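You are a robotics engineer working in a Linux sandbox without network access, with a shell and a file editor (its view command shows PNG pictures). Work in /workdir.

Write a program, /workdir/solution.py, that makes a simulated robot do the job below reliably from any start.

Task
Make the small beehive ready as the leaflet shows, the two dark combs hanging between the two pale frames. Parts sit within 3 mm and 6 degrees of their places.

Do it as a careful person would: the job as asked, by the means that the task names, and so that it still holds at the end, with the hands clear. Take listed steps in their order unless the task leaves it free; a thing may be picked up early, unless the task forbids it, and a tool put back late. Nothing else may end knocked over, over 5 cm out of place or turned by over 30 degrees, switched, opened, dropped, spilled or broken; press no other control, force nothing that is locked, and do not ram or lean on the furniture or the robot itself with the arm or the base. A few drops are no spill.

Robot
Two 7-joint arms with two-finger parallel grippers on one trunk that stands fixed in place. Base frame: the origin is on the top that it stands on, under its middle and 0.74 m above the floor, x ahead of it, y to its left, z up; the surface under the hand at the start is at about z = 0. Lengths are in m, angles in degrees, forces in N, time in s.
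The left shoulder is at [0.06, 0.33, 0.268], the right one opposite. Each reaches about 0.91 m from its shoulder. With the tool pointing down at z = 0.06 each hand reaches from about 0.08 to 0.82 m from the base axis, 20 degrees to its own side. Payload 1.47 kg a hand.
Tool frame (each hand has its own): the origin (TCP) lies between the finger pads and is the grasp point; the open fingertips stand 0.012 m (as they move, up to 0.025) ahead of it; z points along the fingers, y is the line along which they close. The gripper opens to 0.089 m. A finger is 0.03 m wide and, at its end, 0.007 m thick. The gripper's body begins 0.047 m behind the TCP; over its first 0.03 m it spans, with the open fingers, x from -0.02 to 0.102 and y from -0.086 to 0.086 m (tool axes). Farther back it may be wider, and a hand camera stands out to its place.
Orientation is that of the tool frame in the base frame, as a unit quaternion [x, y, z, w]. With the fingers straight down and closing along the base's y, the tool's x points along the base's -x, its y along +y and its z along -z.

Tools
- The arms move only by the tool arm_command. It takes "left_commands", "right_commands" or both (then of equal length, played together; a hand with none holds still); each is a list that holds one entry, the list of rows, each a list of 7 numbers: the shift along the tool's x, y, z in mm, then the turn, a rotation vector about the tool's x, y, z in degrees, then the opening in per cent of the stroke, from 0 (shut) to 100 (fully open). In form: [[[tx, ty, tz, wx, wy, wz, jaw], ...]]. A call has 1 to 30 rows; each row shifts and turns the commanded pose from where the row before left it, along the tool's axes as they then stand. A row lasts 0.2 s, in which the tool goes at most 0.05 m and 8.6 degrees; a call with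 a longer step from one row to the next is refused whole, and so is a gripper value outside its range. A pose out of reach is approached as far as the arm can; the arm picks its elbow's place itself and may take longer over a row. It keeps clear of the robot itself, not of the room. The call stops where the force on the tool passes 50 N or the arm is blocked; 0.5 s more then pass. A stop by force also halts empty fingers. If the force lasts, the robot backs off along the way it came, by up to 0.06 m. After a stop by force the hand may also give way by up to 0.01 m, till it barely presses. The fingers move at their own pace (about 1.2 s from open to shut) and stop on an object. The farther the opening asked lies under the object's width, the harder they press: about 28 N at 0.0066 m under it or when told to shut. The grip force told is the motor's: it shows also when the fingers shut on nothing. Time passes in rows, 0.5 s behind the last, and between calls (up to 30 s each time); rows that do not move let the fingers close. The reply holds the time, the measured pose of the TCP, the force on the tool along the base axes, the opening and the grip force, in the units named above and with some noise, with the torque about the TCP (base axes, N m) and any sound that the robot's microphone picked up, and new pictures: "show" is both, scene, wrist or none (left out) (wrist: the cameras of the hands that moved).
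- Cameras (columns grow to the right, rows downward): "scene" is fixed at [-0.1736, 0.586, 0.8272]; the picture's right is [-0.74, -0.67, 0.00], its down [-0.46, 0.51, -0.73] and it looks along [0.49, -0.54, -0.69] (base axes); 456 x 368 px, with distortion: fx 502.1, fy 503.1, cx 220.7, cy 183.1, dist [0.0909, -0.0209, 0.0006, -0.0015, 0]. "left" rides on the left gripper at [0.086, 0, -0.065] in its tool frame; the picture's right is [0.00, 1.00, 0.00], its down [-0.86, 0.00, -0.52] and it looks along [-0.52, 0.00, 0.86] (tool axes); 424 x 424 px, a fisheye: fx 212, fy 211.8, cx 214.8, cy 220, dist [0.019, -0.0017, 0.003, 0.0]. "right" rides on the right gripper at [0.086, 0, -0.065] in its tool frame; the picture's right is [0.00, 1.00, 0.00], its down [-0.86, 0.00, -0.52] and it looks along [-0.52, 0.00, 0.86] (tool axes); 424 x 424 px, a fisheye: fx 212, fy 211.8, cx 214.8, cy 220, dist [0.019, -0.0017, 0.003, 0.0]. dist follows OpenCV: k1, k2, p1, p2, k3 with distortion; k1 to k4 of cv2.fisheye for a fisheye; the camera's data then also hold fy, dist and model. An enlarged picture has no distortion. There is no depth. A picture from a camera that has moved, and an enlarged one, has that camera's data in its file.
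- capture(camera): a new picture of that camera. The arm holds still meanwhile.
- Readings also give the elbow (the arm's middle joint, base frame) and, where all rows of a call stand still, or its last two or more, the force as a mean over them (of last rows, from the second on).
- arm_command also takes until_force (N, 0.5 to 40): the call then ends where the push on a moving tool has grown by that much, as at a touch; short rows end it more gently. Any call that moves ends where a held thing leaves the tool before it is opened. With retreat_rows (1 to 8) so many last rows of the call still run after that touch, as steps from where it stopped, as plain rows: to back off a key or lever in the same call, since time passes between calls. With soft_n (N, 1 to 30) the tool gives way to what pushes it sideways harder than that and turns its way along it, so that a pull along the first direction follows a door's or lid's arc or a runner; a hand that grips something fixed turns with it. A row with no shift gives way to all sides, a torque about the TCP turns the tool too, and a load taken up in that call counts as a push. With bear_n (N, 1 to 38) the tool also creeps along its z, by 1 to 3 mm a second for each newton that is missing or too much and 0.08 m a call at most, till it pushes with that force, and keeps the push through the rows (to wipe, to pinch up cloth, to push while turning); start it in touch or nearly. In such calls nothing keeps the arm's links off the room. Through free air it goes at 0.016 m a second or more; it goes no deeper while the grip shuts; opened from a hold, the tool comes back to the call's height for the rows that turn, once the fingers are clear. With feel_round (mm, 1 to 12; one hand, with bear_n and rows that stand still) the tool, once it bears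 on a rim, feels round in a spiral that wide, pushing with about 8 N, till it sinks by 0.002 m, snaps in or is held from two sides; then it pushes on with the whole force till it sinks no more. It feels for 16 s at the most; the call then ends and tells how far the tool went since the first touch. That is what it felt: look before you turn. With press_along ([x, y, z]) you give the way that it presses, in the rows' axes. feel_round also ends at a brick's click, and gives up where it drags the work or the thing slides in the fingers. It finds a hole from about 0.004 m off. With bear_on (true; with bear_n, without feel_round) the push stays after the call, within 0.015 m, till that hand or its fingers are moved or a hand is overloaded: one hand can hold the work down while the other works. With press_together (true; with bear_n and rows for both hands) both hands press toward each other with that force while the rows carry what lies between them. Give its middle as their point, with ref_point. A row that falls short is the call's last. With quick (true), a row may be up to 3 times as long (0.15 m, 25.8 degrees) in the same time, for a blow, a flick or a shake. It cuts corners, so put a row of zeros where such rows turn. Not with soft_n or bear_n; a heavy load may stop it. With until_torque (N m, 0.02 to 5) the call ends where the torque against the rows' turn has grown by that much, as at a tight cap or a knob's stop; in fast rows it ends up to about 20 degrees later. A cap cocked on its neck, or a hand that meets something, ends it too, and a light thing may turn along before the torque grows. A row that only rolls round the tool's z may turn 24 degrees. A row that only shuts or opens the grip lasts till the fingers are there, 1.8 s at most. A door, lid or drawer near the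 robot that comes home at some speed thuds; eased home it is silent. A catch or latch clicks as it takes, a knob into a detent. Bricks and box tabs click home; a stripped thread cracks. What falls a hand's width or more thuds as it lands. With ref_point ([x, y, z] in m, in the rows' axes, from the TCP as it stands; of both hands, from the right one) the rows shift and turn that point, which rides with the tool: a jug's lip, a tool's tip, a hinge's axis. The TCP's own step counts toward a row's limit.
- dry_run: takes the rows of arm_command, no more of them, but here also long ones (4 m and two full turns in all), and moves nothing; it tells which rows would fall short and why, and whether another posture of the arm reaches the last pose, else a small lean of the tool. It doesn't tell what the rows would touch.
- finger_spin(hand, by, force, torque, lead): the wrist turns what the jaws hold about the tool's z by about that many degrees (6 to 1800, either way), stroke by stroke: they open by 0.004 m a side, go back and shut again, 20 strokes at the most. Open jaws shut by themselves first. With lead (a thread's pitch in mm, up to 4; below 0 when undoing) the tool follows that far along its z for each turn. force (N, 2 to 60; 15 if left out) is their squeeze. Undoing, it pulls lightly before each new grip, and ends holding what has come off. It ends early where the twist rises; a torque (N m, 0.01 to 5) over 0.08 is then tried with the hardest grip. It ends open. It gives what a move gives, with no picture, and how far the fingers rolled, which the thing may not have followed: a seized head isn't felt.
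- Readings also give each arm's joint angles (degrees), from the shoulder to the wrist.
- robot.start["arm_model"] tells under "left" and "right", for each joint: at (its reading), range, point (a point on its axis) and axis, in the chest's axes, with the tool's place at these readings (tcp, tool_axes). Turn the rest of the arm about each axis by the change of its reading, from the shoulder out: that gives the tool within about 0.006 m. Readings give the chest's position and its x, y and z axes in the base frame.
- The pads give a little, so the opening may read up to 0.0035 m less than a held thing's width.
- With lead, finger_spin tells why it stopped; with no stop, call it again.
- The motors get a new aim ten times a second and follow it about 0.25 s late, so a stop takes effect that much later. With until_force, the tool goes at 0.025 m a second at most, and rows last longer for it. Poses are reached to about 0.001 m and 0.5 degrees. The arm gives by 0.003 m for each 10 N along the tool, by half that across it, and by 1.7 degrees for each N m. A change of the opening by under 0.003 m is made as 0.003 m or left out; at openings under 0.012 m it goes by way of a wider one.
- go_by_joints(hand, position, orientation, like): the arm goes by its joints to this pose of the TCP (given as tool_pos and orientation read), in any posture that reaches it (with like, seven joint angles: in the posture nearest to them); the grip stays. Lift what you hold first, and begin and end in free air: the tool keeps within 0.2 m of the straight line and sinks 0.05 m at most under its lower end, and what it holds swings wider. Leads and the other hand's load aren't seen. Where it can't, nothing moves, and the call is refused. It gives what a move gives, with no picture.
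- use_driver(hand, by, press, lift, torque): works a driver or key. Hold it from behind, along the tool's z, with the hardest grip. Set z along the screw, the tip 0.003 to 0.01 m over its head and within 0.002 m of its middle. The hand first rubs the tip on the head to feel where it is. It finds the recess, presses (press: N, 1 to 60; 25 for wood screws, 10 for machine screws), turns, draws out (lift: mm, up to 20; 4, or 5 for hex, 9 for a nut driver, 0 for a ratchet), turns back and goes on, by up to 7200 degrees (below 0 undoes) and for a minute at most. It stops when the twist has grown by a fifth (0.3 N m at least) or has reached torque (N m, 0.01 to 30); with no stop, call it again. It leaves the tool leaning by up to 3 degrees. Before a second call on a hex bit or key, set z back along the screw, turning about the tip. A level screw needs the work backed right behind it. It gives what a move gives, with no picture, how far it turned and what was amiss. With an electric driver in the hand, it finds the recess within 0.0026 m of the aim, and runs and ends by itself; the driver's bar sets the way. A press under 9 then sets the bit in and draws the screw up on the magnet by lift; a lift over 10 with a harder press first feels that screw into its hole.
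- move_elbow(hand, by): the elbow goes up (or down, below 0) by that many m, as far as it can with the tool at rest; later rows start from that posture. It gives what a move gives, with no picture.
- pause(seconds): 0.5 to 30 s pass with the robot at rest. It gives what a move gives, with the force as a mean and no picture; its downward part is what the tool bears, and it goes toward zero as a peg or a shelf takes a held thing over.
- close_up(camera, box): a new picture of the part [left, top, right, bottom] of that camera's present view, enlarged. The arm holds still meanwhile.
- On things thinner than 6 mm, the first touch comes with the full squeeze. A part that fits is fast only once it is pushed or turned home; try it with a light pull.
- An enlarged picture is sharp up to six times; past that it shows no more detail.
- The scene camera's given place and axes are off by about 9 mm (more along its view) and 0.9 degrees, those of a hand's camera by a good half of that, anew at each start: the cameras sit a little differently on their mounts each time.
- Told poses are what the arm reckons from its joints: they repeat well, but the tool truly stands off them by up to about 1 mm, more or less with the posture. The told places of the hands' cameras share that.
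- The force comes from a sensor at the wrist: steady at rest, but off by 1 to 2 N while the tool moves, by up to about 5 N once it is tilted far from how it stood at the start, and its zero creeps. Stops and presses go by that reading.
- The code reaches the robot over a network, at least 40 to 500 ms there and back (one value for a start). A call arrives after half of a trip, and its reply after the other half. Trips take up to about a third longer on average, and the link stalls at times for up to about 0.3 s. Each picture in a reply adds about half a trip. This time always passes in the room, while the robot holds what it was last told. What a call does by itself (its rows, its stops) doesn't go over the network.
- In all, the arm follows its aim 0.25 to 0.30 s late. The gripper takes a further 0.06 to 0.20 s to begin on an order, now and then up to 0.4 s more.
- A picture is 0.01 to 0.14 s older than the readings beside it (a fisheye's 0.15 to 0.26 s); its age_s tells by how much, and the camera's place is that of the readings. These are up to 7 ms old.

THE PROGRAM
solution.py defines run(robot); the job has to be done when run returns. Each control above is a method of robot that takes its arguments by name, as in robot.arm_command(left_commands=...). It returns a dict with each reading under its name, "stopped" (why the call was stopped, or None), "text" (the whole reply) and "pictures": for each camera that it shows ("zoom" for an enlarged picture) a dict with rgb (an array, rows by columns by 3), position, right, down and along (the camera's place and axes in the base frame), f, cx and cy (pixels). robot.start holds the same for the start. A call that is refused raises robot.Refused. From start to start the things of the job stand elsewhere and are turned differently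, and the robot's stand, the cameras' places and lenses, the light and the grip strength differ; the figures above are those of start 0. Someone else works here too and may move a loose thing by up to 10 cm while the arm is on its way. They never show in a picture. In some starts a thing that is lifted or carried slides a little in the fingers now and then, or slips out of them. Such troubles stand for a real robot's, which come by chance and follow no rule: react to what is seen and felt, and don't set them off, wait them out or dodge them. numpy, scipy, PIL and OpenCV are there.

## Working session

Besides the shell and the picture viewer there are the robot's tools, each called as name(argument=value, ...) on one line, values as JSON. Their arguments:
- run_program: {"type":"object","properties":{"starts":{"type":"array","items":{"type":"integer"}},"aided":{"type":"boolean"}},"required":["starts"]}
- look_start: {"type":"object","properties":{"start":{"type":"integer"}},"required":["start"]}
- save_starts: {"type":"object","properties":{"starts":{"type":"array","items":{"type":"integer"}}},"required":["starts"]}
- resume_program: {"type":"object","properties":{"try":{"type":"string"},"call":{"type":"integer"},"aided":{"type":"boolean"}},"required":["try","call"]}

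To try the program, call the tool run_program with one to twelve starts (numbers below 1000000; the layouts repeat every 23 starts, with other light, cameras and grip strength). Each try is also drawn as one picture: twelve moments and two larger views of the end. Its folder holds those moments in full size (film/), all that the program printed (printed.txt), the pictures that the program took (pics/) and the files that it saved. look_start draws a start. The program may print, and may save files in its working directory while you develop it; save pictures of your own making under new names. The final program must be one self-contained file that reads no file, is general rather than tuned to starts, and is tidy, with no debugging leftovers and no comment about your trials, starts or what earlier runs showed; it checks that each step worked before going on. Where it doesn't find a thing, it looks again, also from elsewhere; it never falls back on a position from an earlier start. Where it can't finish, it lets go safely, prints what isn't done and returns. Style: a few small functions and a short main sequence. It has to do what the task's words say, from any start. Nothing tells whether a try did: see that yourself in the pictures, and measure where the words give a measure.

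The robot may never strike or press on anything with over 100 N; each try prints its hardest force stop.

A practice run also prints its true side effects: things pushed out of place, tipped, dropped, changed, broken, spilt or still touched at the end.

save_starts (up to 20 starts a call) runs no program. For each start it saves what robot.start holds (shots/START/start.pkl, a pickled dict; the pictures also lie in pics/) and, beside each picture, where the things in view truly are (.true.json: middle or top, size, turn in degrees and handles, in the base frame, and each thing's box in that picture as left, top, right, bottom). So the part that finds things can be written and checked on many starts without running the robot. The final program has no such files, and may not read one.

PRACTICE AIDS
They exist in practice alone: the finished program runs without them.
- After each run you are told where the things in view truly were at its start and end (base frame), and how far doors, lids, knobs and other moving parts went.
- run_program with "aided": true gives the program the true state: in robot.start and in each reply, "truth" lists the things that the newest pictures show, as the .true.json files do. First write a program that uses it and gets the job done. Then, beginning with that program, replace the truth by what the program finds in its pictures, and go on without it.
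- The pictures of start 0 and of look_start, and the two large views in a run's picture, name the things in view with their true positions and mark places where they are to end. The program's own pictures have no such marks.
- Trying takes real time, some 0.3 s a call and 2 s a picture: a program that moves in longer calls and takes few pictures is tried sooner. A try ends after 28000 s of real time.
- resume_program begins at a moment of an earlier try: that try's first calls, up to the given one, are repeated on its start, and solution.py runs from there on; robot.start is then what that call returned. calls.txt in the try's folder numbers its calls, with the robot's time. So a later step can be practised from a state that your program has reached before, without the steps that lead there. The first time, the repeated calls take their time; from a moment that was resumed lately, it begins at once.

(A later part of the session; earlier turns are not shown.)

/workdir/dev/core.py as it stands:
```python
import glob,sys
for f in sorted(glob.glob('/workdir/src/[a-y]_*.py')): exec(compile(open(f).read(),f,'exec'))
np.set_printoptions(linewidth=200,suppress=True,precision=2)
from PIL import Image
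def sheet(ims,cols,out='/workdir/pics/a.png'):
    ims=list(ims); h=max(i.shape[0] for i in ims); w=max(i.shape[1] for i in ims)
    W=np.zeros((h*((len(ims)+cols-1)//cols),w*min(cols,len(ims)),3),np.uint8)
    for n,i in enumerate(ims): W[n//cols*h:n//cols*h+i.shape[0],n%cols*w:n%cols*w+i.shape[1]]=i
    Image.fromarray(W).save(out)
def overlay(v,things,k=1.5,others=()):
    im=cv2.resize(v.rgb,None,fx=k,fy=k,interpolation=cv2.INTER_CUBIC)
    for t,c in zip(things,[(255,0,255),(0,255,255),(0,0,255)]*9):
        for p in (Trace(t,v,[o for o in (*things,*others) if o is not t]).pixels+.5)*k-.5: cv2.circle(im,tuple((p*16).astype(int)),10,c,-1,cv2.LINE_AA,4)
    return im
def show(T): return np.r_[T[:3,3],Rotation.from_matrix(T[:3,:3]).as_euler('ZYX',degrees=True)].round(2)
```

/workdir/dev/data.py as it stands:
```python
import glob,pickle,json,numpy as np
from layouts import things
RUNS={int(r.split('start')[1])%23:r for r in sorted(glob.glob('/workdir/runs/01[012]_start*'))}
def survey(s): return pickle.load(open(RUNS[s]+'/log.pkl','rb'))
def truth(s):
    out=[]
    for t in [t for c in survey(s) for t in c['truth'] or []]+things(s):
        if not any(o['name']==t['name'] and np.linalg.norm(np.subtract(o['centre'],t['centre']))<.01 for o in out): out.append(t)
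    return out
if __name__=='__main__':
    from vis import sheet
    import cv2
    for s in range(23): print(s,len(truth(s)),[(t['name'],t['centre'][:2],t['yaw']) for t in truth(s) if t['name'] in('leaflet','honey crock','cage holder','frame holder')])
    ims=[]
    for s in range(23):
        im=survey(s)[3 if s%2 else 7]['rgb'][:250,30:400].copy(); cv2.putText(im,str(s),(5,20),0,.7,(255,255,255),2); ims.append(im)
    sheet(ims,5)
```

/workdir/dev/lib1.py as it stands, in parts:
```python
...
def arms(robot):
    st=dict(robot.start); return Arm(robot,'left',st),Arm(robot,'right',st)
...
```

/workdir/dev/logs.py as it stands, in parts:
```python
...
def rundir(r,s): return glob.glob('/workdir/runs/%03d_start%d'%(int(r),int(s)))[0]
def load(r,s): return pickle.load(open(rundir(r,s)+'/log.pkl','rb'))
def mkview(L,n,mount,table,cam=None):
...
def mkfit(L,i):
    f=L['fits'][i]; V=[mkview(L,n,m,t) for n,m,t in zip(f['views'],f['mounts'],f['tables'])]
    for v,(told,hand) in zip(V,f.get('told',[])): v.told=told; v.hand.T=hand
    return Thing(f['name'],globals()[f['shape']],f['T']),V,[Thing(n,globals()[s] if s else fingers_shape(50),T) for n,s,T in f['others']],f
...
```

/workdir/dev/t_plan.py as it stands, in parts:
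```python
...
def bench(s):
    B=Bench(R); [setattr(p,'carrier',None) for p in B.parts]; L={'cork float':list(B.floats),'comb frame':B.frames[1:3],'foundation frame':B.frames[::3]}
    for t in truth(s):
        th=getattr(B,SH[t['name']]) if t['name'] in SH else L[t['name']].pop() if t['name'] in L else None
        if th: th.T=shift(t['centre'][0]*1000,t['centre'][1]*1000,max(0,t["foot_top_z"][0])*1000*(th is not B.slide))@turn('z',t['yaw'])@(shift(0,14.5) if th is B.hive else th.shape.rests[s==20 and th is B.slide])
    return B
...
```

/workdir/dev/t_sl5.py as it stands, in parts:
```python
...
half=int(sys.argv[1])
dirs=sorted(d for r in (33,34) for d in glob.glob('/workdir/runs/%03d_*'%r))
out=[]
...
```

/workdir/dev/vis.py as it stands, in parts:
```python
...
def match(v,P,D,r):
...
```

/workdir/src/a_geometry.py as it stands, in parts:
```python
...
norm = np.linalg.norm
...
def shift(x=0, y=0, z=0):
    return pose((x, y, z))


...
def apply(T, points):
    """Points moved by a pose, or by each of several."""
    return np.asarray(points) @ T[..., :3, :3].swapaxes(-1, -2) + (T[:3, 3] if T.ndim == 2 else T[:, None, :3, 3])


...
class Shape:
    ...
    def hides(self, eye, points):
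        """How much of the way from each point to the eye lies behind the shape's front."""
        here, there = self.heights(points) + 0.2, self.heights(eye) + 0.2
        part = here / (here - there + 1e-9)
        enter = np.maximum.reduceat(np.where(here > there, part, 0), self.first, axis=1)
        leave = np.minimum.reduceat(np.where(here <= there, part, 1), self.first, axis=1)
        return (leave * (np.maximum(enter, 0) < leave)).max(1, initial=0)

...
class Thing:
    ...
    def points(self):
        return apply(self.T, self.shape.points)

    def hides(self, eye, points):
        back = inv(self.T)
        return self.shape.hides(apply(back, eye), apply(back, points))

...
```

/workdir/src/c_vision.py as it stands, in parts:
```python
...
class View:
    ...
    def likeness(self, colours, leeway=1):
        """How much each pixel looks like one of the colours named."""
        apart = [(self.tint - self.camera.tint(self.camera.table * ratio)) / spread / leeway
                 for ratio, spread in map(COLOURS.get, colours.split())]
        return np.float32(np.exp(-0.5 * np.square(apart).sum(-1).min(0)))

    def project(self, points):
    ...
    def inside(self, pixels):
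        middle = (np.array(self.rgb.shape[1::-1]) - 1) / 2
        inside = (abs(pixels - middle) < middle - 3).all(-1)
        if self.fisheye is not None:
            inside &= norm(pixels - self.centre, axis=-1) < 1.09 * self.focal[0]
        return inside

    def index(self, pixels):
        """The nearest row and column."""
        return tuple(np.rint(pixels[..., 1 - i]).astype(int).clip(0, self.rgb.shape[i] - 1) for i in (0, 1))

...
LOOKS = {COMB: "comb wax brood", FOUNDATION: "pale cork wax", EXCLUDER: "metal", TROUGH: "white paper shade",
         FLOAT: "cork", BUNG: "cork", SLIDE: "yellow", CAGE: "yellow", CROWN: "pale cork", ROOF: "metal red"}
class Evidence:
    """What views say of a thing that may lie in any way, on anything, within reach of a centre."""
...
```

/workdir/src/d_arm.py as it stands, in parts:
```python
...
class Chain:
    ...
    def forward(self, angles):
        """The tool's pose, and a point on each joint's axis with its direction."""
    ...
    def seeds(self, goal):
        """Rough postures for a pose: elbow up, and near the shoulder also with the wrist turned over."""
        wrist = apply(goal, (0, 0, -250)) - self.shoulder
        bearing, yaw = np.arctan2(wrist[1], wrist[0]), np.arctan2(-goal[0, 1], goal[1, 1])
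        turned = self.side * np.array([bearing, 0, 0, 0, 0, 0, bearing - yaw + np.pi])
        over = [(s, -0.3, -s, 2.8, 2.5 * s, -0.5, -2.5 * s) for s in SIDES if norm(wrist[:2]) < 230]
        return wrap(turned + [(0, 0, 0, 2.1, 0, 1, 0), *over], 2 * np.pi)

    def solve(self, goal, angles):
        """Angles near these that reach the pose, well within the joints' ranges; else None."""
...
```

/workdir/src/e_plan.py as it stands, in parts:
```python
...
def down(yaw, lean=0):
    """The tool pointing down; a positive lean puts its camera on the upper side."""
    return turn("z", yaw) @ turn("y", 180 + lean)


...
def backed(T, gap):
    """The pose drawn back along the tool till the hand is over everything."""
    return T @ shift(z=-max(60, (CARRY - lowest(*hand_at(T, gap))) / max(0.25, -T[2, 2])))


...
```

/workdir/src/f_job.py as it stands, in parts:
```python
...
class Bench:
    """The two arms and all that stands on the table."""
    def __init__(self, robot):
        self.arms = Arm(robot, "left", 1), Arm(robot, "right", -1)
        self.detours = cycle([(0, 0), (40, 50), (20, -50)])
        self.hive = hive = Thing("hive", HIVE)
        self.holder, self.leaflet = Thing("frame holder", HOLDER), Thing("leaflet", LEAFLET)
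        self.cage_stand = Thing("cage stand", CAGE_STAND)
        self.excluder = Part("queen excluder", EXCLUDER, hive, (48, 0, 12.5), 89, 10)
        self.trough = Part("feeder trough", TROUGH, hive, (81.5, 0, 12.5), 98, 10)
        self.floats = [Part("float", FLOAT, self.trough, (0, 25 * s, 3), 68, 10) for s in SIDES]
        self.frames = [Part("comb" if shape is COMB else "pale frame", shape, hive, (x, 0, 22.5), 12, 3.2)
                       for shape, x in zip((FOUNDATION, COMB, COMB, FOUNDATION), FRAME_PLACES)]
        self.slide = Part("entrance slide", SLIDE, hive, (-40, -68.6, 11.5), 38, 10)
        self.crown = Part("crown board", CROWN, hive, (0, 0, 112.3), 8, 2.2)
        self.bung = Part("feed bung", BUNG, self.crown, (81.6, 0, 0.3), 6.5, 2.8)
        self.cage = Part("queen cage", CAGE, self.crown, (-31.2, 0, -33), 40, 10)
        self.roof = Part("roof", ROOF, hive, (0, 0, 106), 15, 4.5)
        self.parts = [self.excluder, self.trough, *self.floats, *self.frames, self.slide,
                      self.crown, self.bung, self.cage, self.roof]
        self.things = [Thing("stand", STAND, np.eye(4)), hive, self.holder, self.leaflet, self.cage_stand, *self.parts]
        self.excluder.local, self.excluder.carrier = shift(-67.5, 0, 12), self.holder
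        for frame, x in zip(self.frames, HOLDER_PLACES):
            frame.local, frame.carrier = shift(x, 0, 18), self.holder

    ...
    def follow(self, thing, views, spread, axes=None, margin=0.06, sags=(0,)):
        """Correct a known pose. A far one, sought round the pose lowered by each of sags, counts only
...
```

```bash
cd /workdir/dev; K=1.0 C=4 ./py logs.py 35 129 v106 v107 v118 v120 v5 v6 v10 v11; cp ../pics/a.png ../pics/b.png; K=1.0 C=4 ./py logs.py 35 131 v92 v93 v94 v95 v96 v97 v86 v85; for f in ../runs/03[345]_*/log.txt; do echo -n "$(echo $f | cut -c9-20) "; grep -m1 "find cage stand" $f | cut -c8-80; done
```

```text
033_start100 find cage stand share 0.76 [ 285.6 -444.9   -0.7  -90.1    0.     0. ] 1.
033_start101 find cage stand share 0.65 [ 285.2 -644.4    1.   -90.4    0.     0. ] 2.
033_start102 find cage stand share 0.69 [ 284.1 -646.4   -1.7  -90.3    0.     0. ] 2.
033_start103 find cage stand share 0.66 [ 284.6 -346.1   -1.3  -90.     0.     0. ] 1.
033_start104 find cage stand share 0.67 [ 284.8 -345.6   -2.5  -90.     0.     0. ] 2.
033_start105 find cage stand share 0.62 [ 285.6 -343.9    0.5  -89.4    0.     0. ] 1.
033_start106 find cage stand share 0.36 [ 237.  -112.5   -1.4  -93.4    0.     0. ] 1.
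033_start107 find cage stand share 0.64 [ 233.8 -593.8    1.8  -89.8    0.     0. ] 2.
033_start108 find cage stand share 0.67 [ 283.4 -494.7    0.6  -90.6    0.     0. ] 1.
033_start109 find cage stand share 0.64 [ 234.8 -695.4   -1.8  -90.5    0.     0. ] 2.
033_start110 find cage stand share 0.69 [ 234.4 -693.7    0.5  -90.     0.     0. ] 1.
033_start111 find cage stand share 0.69 [ 283.8 -546.2   -0.2  -90.     0.     0. ] 1.
034_start112 find cage stand share 0.69 [ 286.2 -645.1    1.4  -91.2    0.     0. ] 1.
034_start113 find cage stand share 0.49 [ 280.4 -244.4    2.6  -90.9    0.     0. ] 1.
034_start114 find cage stand share 0.52 [ 280.8 -244.6    1.2  -91.5    0.     0. ] 1.
034_start115 find cage stand share 0.77 [ 284.3 -444.1    0.5  -90.     0.     0. ] 1.
034_start116 find cage stand share 0.69 [ 285.4 -244.    -0.3  -89.8    0.     0. ] 1.
034_start117 find cage stand share 0.57 [ 234.3 -694.4   -1.1  -91.7    0.     0. ] 5.
034_start118 find cage stand share 0.61 [ 285.2 -645.8   -0.3  -90.5    0.     0. ] 1.
034_start119 find cage stand share 0.69 [ 236.  -294.9   -3.6  -89.6    0.     0. ] 1.
034_start120 find cage stand share 0.75 [ 270.4 -673.5   -0.4  -82.9    0.     0. ] 1.
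034_start121 find cage stand share 0.67 [ 284.7 -345.2   -0.   -90.5    0.     0. ] 1.
034_start122 find cage stand share 0.55 [ 280.8 -244.4   -0.6  -90.1    0.     0. ] 1.
035_start123 find cage stand share 0.74 [ 286.7 -444.1   -0.1  -90.2    0.     0. ] 1.
035_start124 find cage stand share 0.74 [ 284.7 -644.7    0.7  -90.3    0.     0. ] 1.
035_start125 find cage stand share 0.59 [ 284.9 -645.4    0.4  -90.3    0.     0. ] 1.
035_start126 find cage stand share 0.72 [ 285.7 -345.8    0.1  -90.1    0.     0. ] 1.
035_start127 find cage stand share 0.63 [ 285.5 -346.1   -0.4  -89.7    0.     0. ] 1.
035_start128 find cage stand share 0.52 [ 285.3 -344.3   -1.5  -89.8    0.     0. ] 1.
035_start129 find cage stand share 0.27 [ 421.  -757.4    4.2  -90.     0.     0. ] 1.
035_start130 find cage stand share 0.60 [ 234.3 -594.9   -0.7  -90.5    0.     0. ] 1.
035_start131 find cage stand share 0.68 [ 283.9 -495.     1.6  -90.9    0.     0. ] 1.
035_start132 find cage stand share 0.61 [ 234.4 -694.8    0.1  -90.8    0.     0. ] 1.
035_start133 find cage stand share 0.69 [ 235.7 -695.8   -0.6  -90.2    0.     0. ] 1.
035_start134 find cage stand share 0.58 [ 283.9 -546.     0.8  -90.4    0.     0. ] 1.
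```

View /workdir/pics/b.png

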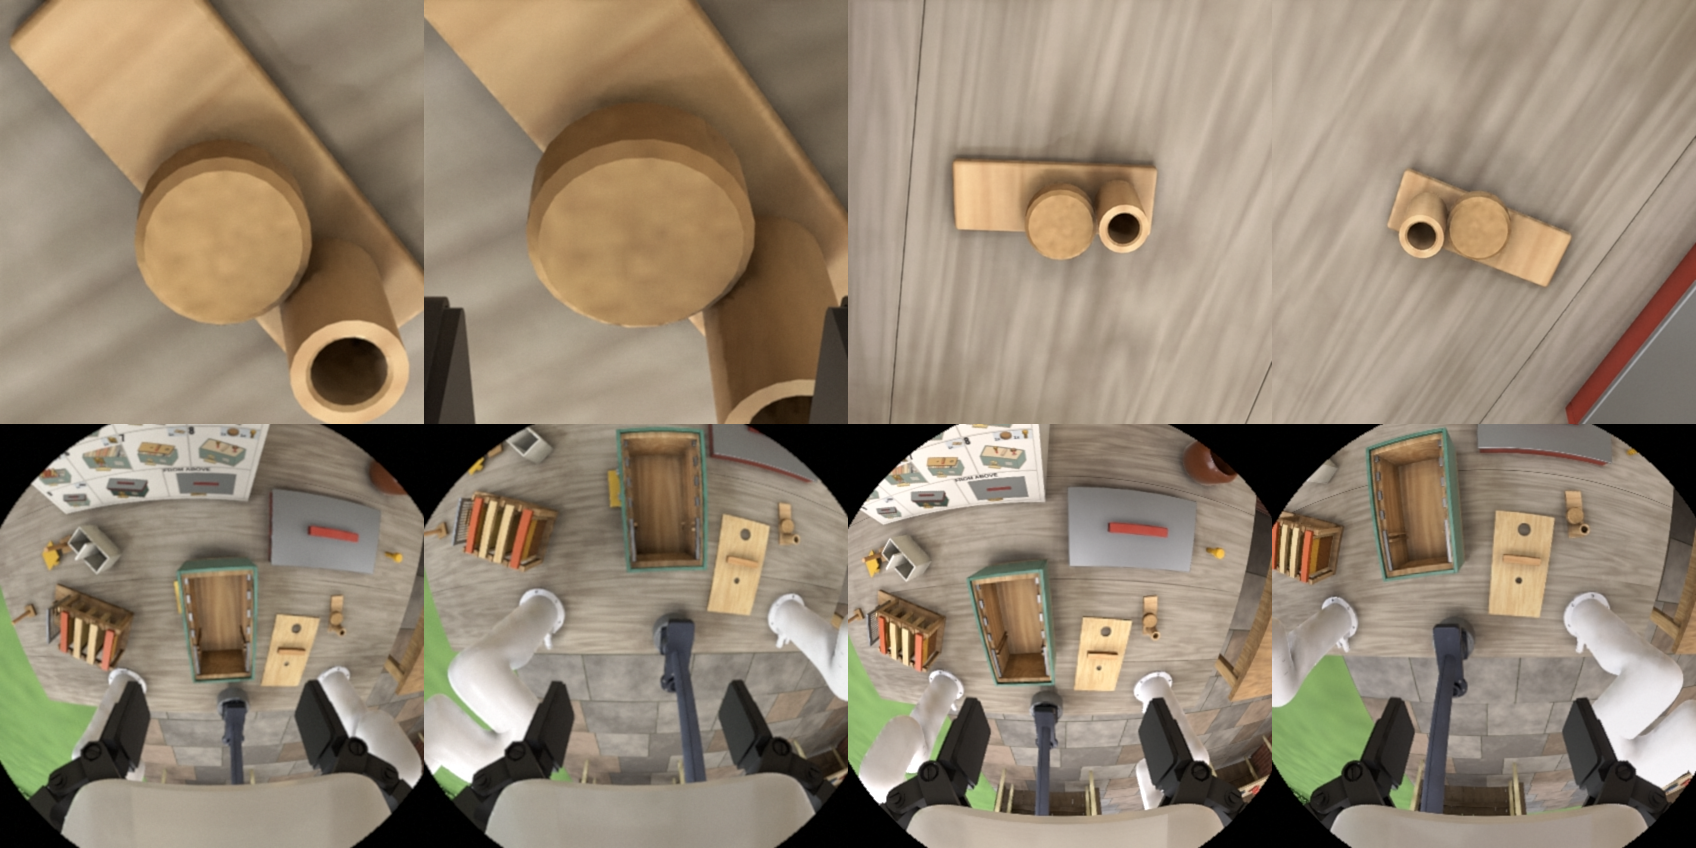

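View /workdir/pics/a.png

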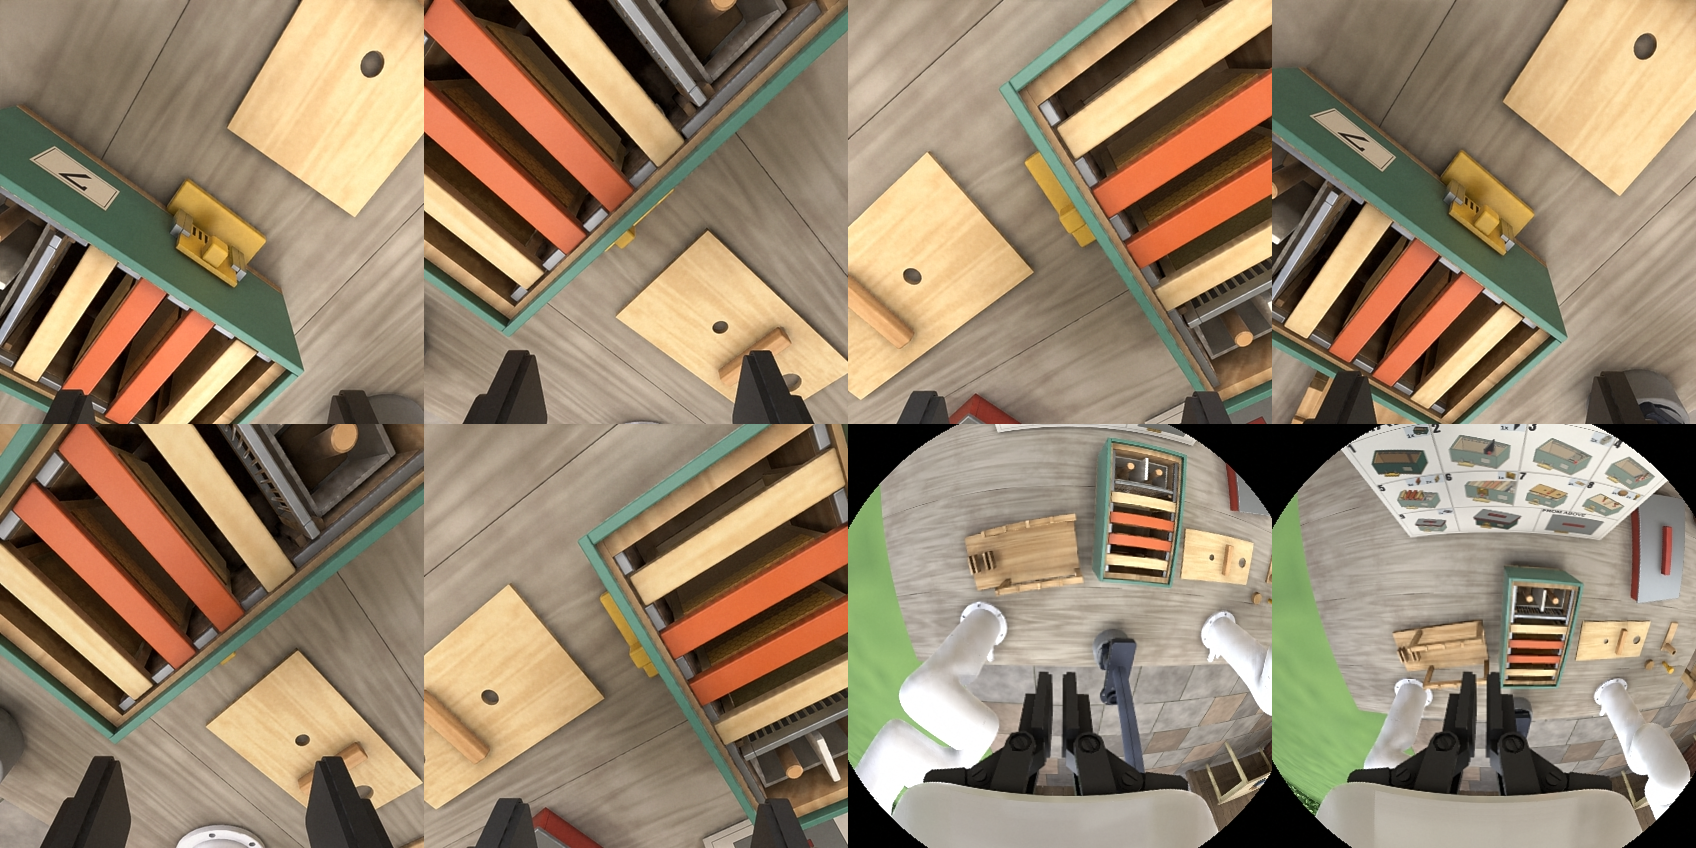

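```bash
cd /workdir/dev; ls ../runs/035_start132 | head; grep -n "" ../runs/035_start132/calls.txt | sed -n '395,402p' | cut -c1-400; a=$(grep -m1 "===== entrance" ../runs/033_start109/log.txt | awk '{print $1}'); W=150 ./lg 33 109 $a $(echo "$a+150"|bc) 'fit#| l (ar|go)' | tail -32; cat t_ik3.py | head -30; ls ../shots | head -40 | tr '\n' ' '
```

```text
calls.txt
film
film.png
log.pkl
log.txt
pics
printed.txt
solution.py
395:395 682.4 s arm_command
396:396 684.1 s arm_command
397:397 685.3 s pause
398:398 685.5 s close_up
399:399 687.6 s arm_command
400:400 688.6 s arm_command
401:401 689.5 s arm_command
402:402 690.5 s arm_command
from t_plan import *
B=bench(6)
def solve(self, goal, angles, weights):
        for it in range(40):
            T, points, axes = self.forward(angles)
            miss = np.r_[(goal - T)[:3, 3] / 300, Rotation.from_matrix(goal[:3, :3] @ T[:3, :3].T).as_rotvec()]
            if abs(miss).max() < 0.002: return angles,it
            slopes = np.r_[np.cross(axes, T[:3, 3] - points).T / 300, axes.T] * weights
            step = weights * (slopes.T @ np.linalg.solve(slopes @ slopes.T + 1e-3 * np.eye(6), miss))
            angles = angles + step * min(1, 0.5 / abs(step).max())
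        return None,0
c=B.arms[0].chain
for xy in ((190,400),(160,380),(230,420)):
    G=shift(*xy,26)@down(0)
    wrist=apply(G,(0,0,-250))-c.shoulder; bearing,y=np.arctan2(wrist[1],wrist[0]),np.arctan2(-G[0,1],G[1,1]); roll=(bearing-y)%(2*np.pi)-np.pi
    for ov in (1.6,2.1,2.6):
      for sw in (-1.5,1.5):
        s=np.array([c.side*bearing-sw,.3,sw,2.8,ov,-.5,wrap(c.side*roll-ov,2*np.pi)]); W=np.array([1,1,1,1,0,1,1]); r,it=solve(c,G,s,W)
        if r is None: print(xy,ov,sw,None); continue
        r2,_=solve(c,shift(z=170)@G,r,W); r3,_=solve(c,shift(z=170)@G,r,np.ones(7))
        print(xy,ov,sw,it,*[None if q is None else np.degrees(q).round().astype(int) for q in (r,r2,r3)],c.forward(r)[1][3].round())
0 1 10 11 12 13 14 15 16 17 18 19 2 20 21 22 23 24 25 3 4 5 6 7 8 9 bash: bc: command not found
awk: fatal: cannot open file `(ar|go)' for reading: No such file or directory
```

```bash
cd /workdir/dev; cat t_plan.py | head -50; for d in 033_start109 034_start117 027_start40 029_start63 031_start63 025_start17; do f=../runs/$d/log.txt; [ -f $f ] || continue; echo == $d; awk '/===== entrance/{p=1} /===== crown/{p=0} p' $f | grep -v "fit#\| l ar\| l go\|refused" | sed 's/  */ /g' | tail -22 | cut -c1-130 | grep " go \|TROUBLE\| ar [0-9][0-9] \|done" | tail -7; done; python3 - <<'E'
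import pickle,numpy as np
s=pickle.load(open('/workdir/shots/17/start.pkl','rb')); print(s['arm_model']['right']['range'])
E
```

```text
from core import *
from data import truth
import pickle,time,sys
st=pickle.load(open('/workdir/shots/0/start.pkl','rb'))
class R: start=st
SH={'hive box':'hive','frame holder':'holder','hive roof':'roof','crown board':'crown','leaflet':'leaflet','feeder trough':'trough','entrance slide':'slide','queen cage':'cage','feed bung':'bung','cage holder':'cage_stand','queen excluder':'excluder'}
def bench(s):
    B=Bench(R); [setattr(p,'carrier',None) for p in B.parts]; L={'cork float':list(B.floats),'comb frame':B.frames[1:3],'foundation frame':B.frames[::3]}
    for t in truth(s):
        th=getattr(B,SH[t['name']]) if t['name'] in SH else L[t['name']].pop() if t['name'] in L else None
        if th: th.T=shift(t['centre'][0]*1000,t['centre'][1]*1000,max(0,t["foot_top_z"][0])*1000*(th is not B.slide))@turn('z',t['yaw'])@(shift(0,14.5) if th is B.hive else th.shape.rests[s==20 and th is B.slide])
    return B
def upto(B,last):
    for p in B.parts[:B.parts.index(last)]: p.T=p.base.T@p.places[0]
if __name__=='__main__':
  for s in map(int,sys.argv[1:] or range(23)):
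    B=bench(s); upto(B,B.slide); t0=time.time()
    c,g,e,a,k,T=choose_handover(B.arms,B.slide.T,B.hive.T@B.slide.places[0],B.others(B.slide))
    print(s,round(c,1) ,*((g.name,SIDE_EDGES.index(e),e.cost,GRASPS[SLIDE].index(k),show(T)) if g else ()),round(time.time()-t0,1),flush=True)
== 033_start109
 687.6 r go 0 [ 384. 23.7 435. -157.8 67.7 144. ] gap 14.0 F [ 0.1 1.1 -0.1] [ 67 -34 -10 141 82 0 106] 
 688.9 r go 0 [373.6 -3.7 417.6 176. 56.6 126.4] gap 14.0 F [-0.4 1.1 -0.2] [ 78 -38 -14 143 97 -15 106] 
 691.3 r go 0 [ 153.1 -203. 235.1 180. -0.3 -179.9] gap 14.0 F [0.3 1.4 0.2] [128 -52 -37 149 152 -79 110] 
 704.1 r ar 20 5 [ 144.8 -212.3 124.9 179.9 -0.2 -179.9] gap 14.0 F [0.2 1.1 0.3] 
 710.7 r ar 12 3 [ 145.9 -212.9 101.9 -179.7 4.6 179.9] gap 14.0 F [0.1 1.3 0.2] 
 715.7 r ar 15 3 [ 149.3 -212.7 79.3 -179.5 1.7 -180. ] gap 14.0 F [0.1 1.5 0.6] STOP row 7 (right hand): touch
 724.4 done entrance slide [ 0.2 -0.9 0.1 0.8 -0.1 0.1]
== 034_start117
 683.8 r go 0 [ 449.2 136.1 176.1 154.1 -0.1 -179.9] gap 59.6 F [ 0. -0.2 0.8] [ 48 29 3 86 -2 65 -103] 
 699.9 r ar 12 [ 448.6 134.9 179.7 154. 0.4 -179.4] gap 50.0 F [-0.1 -0.4 0.6] 
 706.6 r go 0 [ 380.3 -20.5 285.4 -90.1 21.4 -179.8] gap 50.0 F [ 0. -0.3 0.6] [ 37 -16 0 129 20 56 117] 
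 729.3 r go 0 [ 488.8 -476.5 384.1 -43.9 -2. -169.3] gap 59.6 F [ 0. -0.1 0.7] [-22 -9 -2 103 9 81 19] 
 732.0 r go 0 [ 149.7 -800.5 400.3 0. -0.1 179.9] gap 59.6 F [ 0. -0.4 0.8] [-58 2 -22 86 1 92 -80] 
 762.9 done entrance slide [ 0.1 -0.2 -0.5 0.5 -0.4 0. ]
== 027_start40
== 029_start63
== 031_start63
 581.1 r go 0 [ 383.2 25.7 434.6 -156.5 67.4 144.5] gap 14.0 F [ 0. -0.7 -1. ] [ 67 -34 -10 141 81 1 106] 
 582.3 r go 0 [371.9 -1.3 417.1 176.1 56.3 126.1] gap 14.0 F [ 0.2 -0.9 -0.9] [ 79 -38 -15 143 97 -14 107] 
 584.5 r go 0 [ 151.7 -203.1 235.7 179.8 -0.1 -180. ] gap 14.0 F [ 0.7 -0.6 -0.5] [128 -52 -36 149 152 -79 110] 
 594.4 r ar 20 5 [ 143. -212.2 125.8 179.8 0.2 -179.8] gap 14.0 F [ 0.1 -0.6 -0.3] 
 600.2 r ar 13 3 [ 144.8 -211.4 102.1 179.8 4.2 -179.7] gap 14.0 F [ 0.6 -0.5 -0.2] 
 604.2 r ar 15 3 [ 148.1 -211.7 80. 179.9 1.4 -179.9] gap 14.0 F [ 0.4 -0.9 0.4] STOP row 6 (right hand): touch
 611.3 done entrance slide [-0.2 -0.7 -0.3 0.2 0.2 -0.3]
[[-175.0, 175.0], [-116.0, 118.0], [-175.0, 175.0], [-3.0, 181.0], [-175.0, 175.0], [-95.0, 178.0], [-175.0, 175.0]]
```

```bash
cd /workdir/dev; cat > /tmp/a.py <<'E'
from t_plan import *
import re
B=bench(17)
def info(arm,a):
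    T,P,A=arm.chain.forward(np.radians(a)); return show(T).round(),'elbow',P[3].round(),'wrist',P[5].round()
for a in ([128,-52,-37,149,152,-79,110],[-21,-53,35,149,-137,-72,-1]): print(a,*info(B.arms[1],a))
seen=set()
for f in sorted(glob.glob('/workdir/runs/03*/log.txt')+glob.glob('/workdir/runs/02[5-9]*/log.txt')):
    ls=open(f).read().split('\n')
    for i,l in enumerate(ls):
        m=re.match(r' *([\d.]+) +([lr]) go 0 +\[(.*?)\] gap.*\] \[(.*?)\]',l)
        if not m: continue
        a=[int(x) for x in m[4].split()]
        if a[5]<-45:
            zs=[]; tr=''
            for k in ls[i+1:]:
                if ' go 0' in k: break
                mm=re.match(r' *[\d.]+ +[lr] ar \d+ [\d.]* *\[(.*?)\]',k)
                if mm: zs.append(float(mm[1].split()[2]))
                if 'did not reach' in k: tr='STALL'
            if len(zs)>3: print(f[14:26],m[1],m[2],a,[round(float(x)) for x in m[3].split()],'minz',min(zs),tr,*info(B.arms[m[2]=='r'],a)[1:])
E
./py /tmp/a.py
```

```text
[128, -52, -37, 149, 152, -79, 110] [ 152. -207.  233.  179.   -1. -179.] elbow [ 211. -472.  482.] wrist [ 130. -131.  478.]
[-21, -53, 35, 149, -137, -72, -1] [ 191. -143.  239.  173.    7.  165.] elbow [-123. -227.  479.] wrist [ 227. -213.  485.]
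025_start20/ 788.8 l [105, -36, -36, 152, 149, -60, 132] [205, 198, 178, -138, 5, -176] minz 28.3  elbow [126. 455. 530.] wrist [176. 124. 424.]
027_start26/ 706.7 r [79, -50, -48, 140, 149, -71, -26] [279, -310, 235, -105, 10, -180] minz 77.6  elbow [  60. -536.  484.] wrist [ 318. -297.  490.]
027_start29/ 569.9 l [-91, -49, 36, 158, -139, -59, 73] [251, 418, 175, -26, -8, -168] minz 22.2  elbow [ 94. 137. 493.] wrist [206. 463. 425.]
027_start38/ 610.9 r [120, -50, -46, 143, 146, -79, 14] [217, -210, 237, -100, 0, 180] minz 85.7  elbow [ 193. -485.  485.] wrist [ 213. -135.  481.]
027_start45/ 508.3 l [-38, -50, 33, 158, -131, -50, -11] [298, 224, 190, -151, 20, -162] minz 23.1  elbow [-77. 187. 490.] wrist [249. 303. 433.]
029_start52/ 567.7 l [43, -50, -39, 158, 149, -68, -4] [191, 399, 176, 147, 0, 180] minz 39.7  elbow [-62. 489. 488.] wrist [258. 363. 422.]
029_start68/ 600.0 l [93, -49, -37, 158, 150, -67, 95] [191, 268, 173, -164, 0, -180] minz 23.2  elbow [102. 522. 492.] wrist [205. 193. 423.]
029_start68/ 779.5 l [-36, -50, 32, 147, -137, -63, -16] [286, 200, 250, -168, 19, -166] minz 80.2  elbow [-82. 192. 491.] wrist [259. 276. 497.]
030_start20/ 157.8 l [94, -49, -40, 155, 148, -61, 14] [216, 237, 176, 117, 8, -178] minz 33.4  elbow [107. 522. 491.] wrist [223. 195. 433.]
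030_start53/ 344.7 l [-122, -54, 26, 160, -129, -47, 122] [171, 582, 215, 68, -35, -176] minz 24.5  elbow [190. 165. 479.] wrist [ 81. 497. 443.]
030_start63/ 807.9 l [-42, -39, 75, 137, -150, -77, 53] [164, 158, 184, -138, 0, 162] minz 42.3  elbow [-35. 176. 505.] wrist [288.  90. 398.]
030_start63/ 1150.1 l [134, -50, -40, 157, 148, -68, -109] [129, 193, 176, -47, 0, 179] minz 25.2  elbow [222. 449. 487.] wrist [ 95. 128. 425.]
030_start63/ 1209.8 r [128, -52, -36, 149, 152, -79, 110] [152, -203, 236, -180, 0, -180] minz 80.1  elbow [ 210. -472.  482.] wrist [ 125. -132.  481.]
031_start52/ 650.1 l [-115, -48, 38, 156, -140, -57, 105] [202, 501, 179, 28, -12, -171] minz 29.1  elbow [169. 171. 495.] wrist [152. 516. 430.]
031_start63/ 523.7 l [134, -48, -40, 157, 148, -67, -110] [131, 190, 176, -48, 0, 180] minz 24.0  elbow [217. 444. 494.] wrist [ 92. 124. 420.]
031_start63/ 584.5 r [128, -52, -36, 149, 152, -79, 110] [152, -203, 236, 180, 0, -180] minz 80.0  elbow [ 210. -472.  482.] wrist [ 125. -132.  481.]
031_start68/ 828.2 l [-35, -51, 32, 148, -135, -62, -16] [288, 194, 249, -168, 21, -165] minz 79.8  elbow [-88. 193. 487.] wrist [254. 272. 493.]
033_start101 601.0 r [97, -49, -44, 138, 148, -83, -111] [256, -280, 266, 0, 0, 180] minz 129.3  elbow [ 120. -520.  489.] wrist [ 283. -210.  512.]
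033_start107 910.1 r [117, -47, -45, 142, 148, -77, 10] [218, -209, 237, -100, 0, 180] minz 81.0  elbow [ 179. -481.  495.] wrist [ 217. -133.  484.]
033_start109 341.3 r [85, -46, -47, 136, 147, -81, -126] [276, -323, 261, 0, 0, 180] minz 110.0  elbow [  82. -518.  498.] wrist [ 320. -261.  508.]
033_start109 621.0 l [133, -48, -40, 156, 148, -67, -111] [132, 190, 176, -48, 0, 180] minz 25.8  elbow [215. 447. 494.] wrist [ 98. 123. 426.]
033_start109 691.3 r [128, -52, -37, 149, 152, -79, 110] [153, -203, 235, 180, 0, -180] minz 79.2  elbow [ 211. -472.  482.] wrist [ 130. -131.  478.]
034_start112 505.5 r [139, -64, -45, 140, 155, -87, 105] [150, -198, 266, -173, -15, 177] minz 208.1  elbow [ 271. -464.  430.] wrist [ 191. -133.  515.]
034_start114 872.1 l [101, -45, -43, 142, 150, -76, 78] [236, 246, 236, -178, 0, -180] minz 80.2  elbow [130. 500. 503.] wrist [255. 172. 486.]
034_start118 804.3 r [75, -59, -49, 142, 150, -70, -30] [278, -314, 235, -105, 20, -180] minz 79.9  elbow [  38. -566.  449.] wrist [ 309. -346.  487.]
034_start121 861.2 l [-115, -47, 38, 155, -139, -56, 105] [206, 506, 180, 28, -13, -171] minz 28.1  elbow [168. 175. 498.] wrist [153. 520. 433.]
035_start130 819.7 r [117, -47, -45, 142, 148, -77, 11] [217, -208, 236, -100, 0, 180] minz 80.6  elbow [ 179. -481.  495.] wrist [ 217. -133.  484.]
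035_start132 325.6 r [86, -46, -47, 136, 147, -82, -125] [275, -324, 261, 0, 0, 180] minz 109.7  elbow [  85. -518.  498.] wrist [ 319. -256.  508.]
035_start132 602.8 l [136, -51, -39, 158, 148, -69, -107] [124, 198, 176, -48, 0, 180] minz 24.9  elbow [228. 447. 484.] wrist [ 84. 132. 424.]
035_start132 671.6 r [-21, -53, 35, 149, -137, -72, -1] [194, -144, 240, 173, 8, 165] minz 201.3 STALL elbow [-123. -227.  479.] wrist [ 227. -213.  485.]
035_start132 770.5 r [-29, -55, 34, 146, -140, -71, -12] [231, -168, 258, 178, 16, 170] minz 223.5 STALL elbow [-114. -200.  472.] wrist [ 234. -229.  508.]
035_start132 871.6 r [-25, -56, 32, 146, -141, -70, -10] [227, -168, 264, 178, 18, 170] minz 228.4 STALL elbow [-126. -213.  469.] wrist [ 222. -225.  514.]
```

```bash
cd /workdir/dev; cat > /tmp/a.py <<'E'
from t_plan import *
B=bench(17); c=B.arms[1].chain
def seg(p,q,x):
    t=np.clip((x-p)@(q-p)/((q-p)@(q-p)),0,1); return norm(p+t*(q-p)-x)
def info(c,a):
    T,P,A=c.forward(a); return np.degrees(a).round(),'elbow',P[3].round(),'w5',P[4].round(),'w6',P[5].round(),'w7',P[6].round(),'fore-sh %.0f'%seg(P[3],P[5],P[1]),'hand-sh %.0f'%seg(P[6],T[:3,3],P[1])
for a0 in ([128,-52,-37,149,152,-79,110],[-21,-53,35,149,-137,-72,-1]):
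    a=np.radians(a0)
    for z in (237,224,201,150,80):
        a=c.solve(shift(144,-213,z)@down(0,0),a)
        if a is None: print(z,None); break
        print(z,*info(c,a))
G=shift(149,-213,80)@down(0); print(show(G))
for s in c.seeds(G):
    a=s; out=[]
    for T in (G,backed(G,20),shift(10,10,157)@G):
        a=c.solve(T,a) if a is not None else None; out.append(None if a is None else np.degrees(a).round())
    print(*out)
print(c.points.round(), c.axes.round(2), np.degrees(c.start))
# the inward postures that worked
for side,a0,z1 in ((0,[-36,-50,32,147,-137,-63,-16],80),(0,[-91,-49,36,158,-139,-59,73],22),(0,[-115,-47,38,155,-139,-56,105],28),(0,[43,-50,-39,158,149,-68,-4],39),(0,[-38,-50,33,158,-131,-50,-11],23)):
    c=B.arms[side].chain; a=np.radians(a0); T=c.forward(a)[0]; print('ok',*info(c,a))
    a=c.solve(shift(z=z1-T[2,3])@T,a); print('   ',*(info(c,a) if a is not None else [None]))
E
./py /tmp/a.py
```

```text
237 [129. -55. -34. 151. 153. -81. 113.] elbow [ 218. -478.  472.] w5 [ 114. -143.  484.] w6 [ 114. -143.  484.] w7 [ 144. -213.  387.] fore-sh 236 hand-sh 144
224 [128. -54. -34. 152. 152. -78. 112.] elbow [ 213. -480.  475.] w5 [ 116. -143.  471.] w6 [ 116. -143.  471.] w7 [ 144. -213.  374.] fore-sh 230 hand-sh 144
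201 [125. -52. -36. 155. 151. -73. 110.] elbow [ 201. -481.  482.] w5 [ 118. -142.  448.] w6 [ 118. -142.  448.] w7 [ 144. -213.  351.] fore-sh 220 hand-sh 144
150 [119. -45. -38. 161. 150. -61. 106.] elbow [ 176. -470.  504.] w5 [ 123. -140.  397.] w6 [ 123. -140.  397.] w7 [ 144. -213.  300.] fore-sh 199 hand-sh 144
80 [116. -30. -44. 166. 148. -41. 101.] elbow [ 143. -417.  541.] w5 [ 128. -139.  327.] w6 [ 128. -139.  327.] w7 [ 144. -213.  230.] fore-sh 179 hand-sh 149
237 None
[ 149. -213.   80.  180.    0.  180.]
None None None
[119. -32. -47. 166. 145. -43. 104.] [127. -53. -39. 158. 147. -71. 112.] [133. -56. -38. 149. 149. -82. 115.]
[ -13.  -32.   47.  166. -145.  -43.    2.] [ -21.  -53.   39.  158. -147.  -71.   -7.] [ -29.  -56.   38.  149. -149.  -82.  -10.]
[[  60. -330.  268.]
 [  60. -330.  268.]
 [   2. -394.  548.]
 [  42. -364.  563.]
 [ 319. -149.  559.]
 [ 319. -149.  559.]
 [ 379. -101.  462.]] [[ 0.    0.    1.  ]
 [-0.74  0.67  0.  ]
 [-0.2  -0.22  0.96]
 [-0.61  0.79  0.05]
 [ 0.76  0.61 -0.23]
 [-0.62  0.78  0.  ]
 [ 0.    0.   -1.  ]] [  47.7   -17.17  -10.38  120.37   -3.04   76.46 -141.34]
ok [ -36.  -50.   32.  147. -137.  -63.  -16.] elbow [-82. 192. 491.] w5 [259. 276. 497.] w6 [259. 276. 497.] w7 [229. 225. 388.] fore-sh 247 hand-sh 231
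    [  -4.  -22.   18.  166. -134.  -16.  -20.] elbow [ -2. 309. 558.] w5 [257. 280. 323.] w6 [257. 280. 323.] w7 [229. 225. 217.] fore-sh 178 hand-sh 206
ok [ -91.  -49.   36.  158. -139.  -59.   73.] elbow [ 94. 137. 493.] w5 [206. 463. 425.] w6 [206. 463. 425.] w7 [218. 399. 321.] fore-sh 210 hand-sh 181
    [ -61.  -10.   18.  169. -136.   -9.   70.] elbow [ 73. 321. 565.] w5 [202. 464. 271.] w6 [202. 464. 271.] w7 [219. 399. 167.] fore-sh 165 hand-sh 200
ok [-115.  -47.   38.  155. -139.  -56.  105.] elbow [168. 175. 498.] w5 [153. 520. 433.] w6 [153. 520. 433.] w7 [186. 471. 325.] fore-sh 221 hand-sh 197
    [ -95.  -10.   31.  166. -136.   -9.  103.] elbow [ 88. 324. 565.] w5 [151. 519. 280.] w6 [151. 519. 280.] w7 [186. 471. 172.] fore-sh 178 hand-sh 212
ok [ 43. -50. -39. 158. 149. -68.  -4.] elbow [-62. 489. 488.] w5 [258. 363. 422.] w6 [258. 363. 422.] w7 [191. 398. 324.] fore-sh 210 hand-sh 148
    [ 44. -20. -56. 167. 146. -29. -12.] elbow [ 39. 410. 554.] w5 [262. 372. 286.] w6 [262. 372. 286.] w7 [191. 398. 189.] fore-sh 175 hand-sh 167
ok [ -38.  -50.   33.  158. -131.  -50.  -11.] elbow [-77. 187. 490.] w5 [249. 303. 433.] w6 [249. 303. 433.] w7 [236. 245. 326.] fore-sh 210 hand-sh 204
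    [  58.  -12.  -48.  169. -143.   10.   -4.] elbow [ 79. 373. 562.] w5 [254. 295. 268.] w6 [254. 295. 268.] w7 [236. 245. 157.] fore-sh 167 hand-sh 225
```

```bash
cd /workdir/dev; cat > t_seat.py <<'E'
from logs import *
from t_plan import R
NM={'pale frame': 'foundation frame', 'comb': 'comb frame', 'float': 'cork float', 'roof': 'hive roof'}
half=int(sys.argv[1])
dirs=sorted(d for r in (32,33,34,35) for d in glob.glob('/workdir/runs/%03d_*'%r))
B=Bench(R); B.arms=[]; out=[]
for d in dirs[half::2]:
    try: L=pickle.load(open(d+'/log.pkl','rb'))
    except Exception: continue
    for i,f in enumerate(L['fits']):
        if 'reach' not in f: continue
        th,V,others,_=mkfit(L,i)
        hive=[o for o in others if o.name=='hive'][0]; B.hive.T=hive.T
        for p in B.parts: p.carrier=p.base; p.local=p.places[0]
        inplace=[p for p in B.parts if any(o.shape is p.shape and norm(o.middle-p.middle)<6 for o in others)]
        k=len(inplace)
        tr=[t for v in f['views'] for t in L['views'][v]['truth'] or []]
        for p in B.parts[max(0,k-1):k+1]:
            if len(V)<4 and norm((p.middle-f['centre'])[:2])>70: continue
            B.things=[o for o in others if norm(o.middle-p.middle)>6 or o.shape is not p.shape]
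            seated=p in inplace or any(t['name']==NM.get(p.name,p.name) and norm(np.multiply(t['centre'],1000)-p.middle)<4 for t in tr)
            s,m=B.follow(p,V,(1,1,0.6,0.3,0.3,1),margin=0.1)
            e=Evidence.__new__(Evidence)
            cols=[]
            pts=apply(p.T,p.shape.points-1.0*(p.shape.left+p.shape.right)+1.3*p.shape.left)
            for v in V:
                vis=v.inside(v.project(pts))
                for c in (p,v.hand,*B.things): vis&=c.hides(v.T[:3,3],pts)==0
                cols+=list(v.likeness(LOOKS[p.shape],(1.6,1.3,1.3))[v.index(v.project(pts))][vis])
            out.append((d[-12:],i,p.name,len(V),seated,s,m,np.mean(cols) if cols else np.nan,p.name==f['name'] and p not in inplace))
            p.carrier=p.base; p.local=p.places[0]
pickle.dump(out,open('/tmp/seat%d.pkl'%half,'wb'))
E
time ./two t_seat.py 2>&1 | tail -5; cat > /tmp/a.py <<'E'
import pickle,numpy as np
o=sum((pickle.load(open('/tmp/seat%d.pkl'%h,'rb')) for h in (0,1)),[])
for n in dict.fromkeys(x[2] for x in o):
  for nv in (3,5):
    for seated in (True,False):
        xs=sorted((x for x in o if x[2]==n and x[4]==seated and (x[3]==5)==(nv==5) and x[5]==x[5]),key=lambda x:x[5]*(1 if seated else -1))
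        if xs: print(n,nv,seated,len(xs),' '.join('%.2f/%.2f'%(x[5],x[7]) for x in xs[:7]))
E
python3 /tmp/a.py
```

```text
queen excluder 3 False 2 0.55/0.02 0.45/0.03
queen excluder 5 True 6 0.60/0.27 0.62/0.25 0.65/0.29 0.66/0.13 0.66/0.24 0.71/0.27
queen excluder 5 False 7 0.47/0.02 0.47/0.02 0.46/0.05 0.45/0.02 0.44/0.01 0.43/0.02 0.39/0.01
feeder trough 3 False 3 0.36/0.05 0.32/0.07 0.32/0.06
feeder trough 5 True 10 0.68/0.64 0.68/0.65 0.69/0.62 0.69/0.68 0.70/0.61 0.73/0.62 0.75/0.61
feeder trough 5 False 11 0.41/0.04 0.40/0.04 0.38/0.08 0.36/0.09 0.34/0.03 0.32/0.07 0.31/0.01
float 3 False 3 0.35/0.18 0.30/0.06 0.30/0.08
float 5 True 2 0.74/0.49 0.78/0.47
float 5 False 11 0.38/0.02 0.37/0.01 0.33/0.00 0.32/0.00 0.31/0.13 0.30/0.15 0.30/0.13
crown board 5 True 5 0.73/0.60 0.75/0.61 0.79/0.68 0.80/0.60 0.81/0.55
crown board 5 False 7 0.56/0.20 0.53/0.17 0.52/0.18 0.50/0.18 0.49/0.15 0.48/0.20 0.47/0.21
feed bung 5 True 7 0.59/0.83 0.60/0.83 0.61/0.78 0.62/0.81 0.62/0.84 0.64/0.82 0.64/0.80
feed bung 5 False 5 0.30/0.20 0.30/0.19 0.30/0.17 0.30/0.19 0.30/0.17
pale frame 3 True 4 0.54/0.22 0.60/0.24 0.63/0.25 0.63/0.26
pale frame 5 True 23 0.50/0.34 0.52/0.29 0.53/0.33 0.55/0.34 0.55/0.34 0.56/0.46 0.57/0.31
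pale frame 5 False 1 0.32/0.16
entrance slide 3 True 15 0.63/0.44 0.65/0.48 0.67/0.49 0.67/0.45 0.69/0.45 0.69/0.46 0.69/0.45
entrance slide 5 True 15 0.47/0.46 0.48/0.51 0.52/0.25 0.53/0.37 0.53/0.21 0.57/0.47 0.61/0.39
entrance slide 5 False 7 0.50/0.19 0.39/0.31 0.37/0.24 0.35/0.19 0.35/0.26 0.30/0.37 0.30/0.05
queen cage 3 True 5 0.64/0.64 0.67/0.66 0.67/0.64 0.67/0.65 0.68/0.64
queen cage 3 False 2 0.68/0.64 0.67/0.63
queen cage 5 True 5 0.65/0.69 0.65/0.70 0.68/0.71 0.69/0.70 0.70/0.68
queen cage 5 False 2 0.68/0.68 0.66/0.69
comb 3 True 5 0.54/0.41 0.60/0.58 0.61/0.62 0.61/0.40 0.68/0.37
comb 3 False 4 0.51/0.53 0.33/0.42 0.33/0.36 0.32/0.45
comb 5 True 6 0.56/0.33 0.60/0.54 0.61/0.48 0.62/0.47 0.65/0.41 0.67/0.47
comb 5 False 8 0.50/0.50 0.32/0.47 0.30/0.51 0.30/0.34 0.30/0.45 0.30/0.45 0.30/0.47
real	2m3.811s
user	3m13.541s
sys	0m2.671s
```

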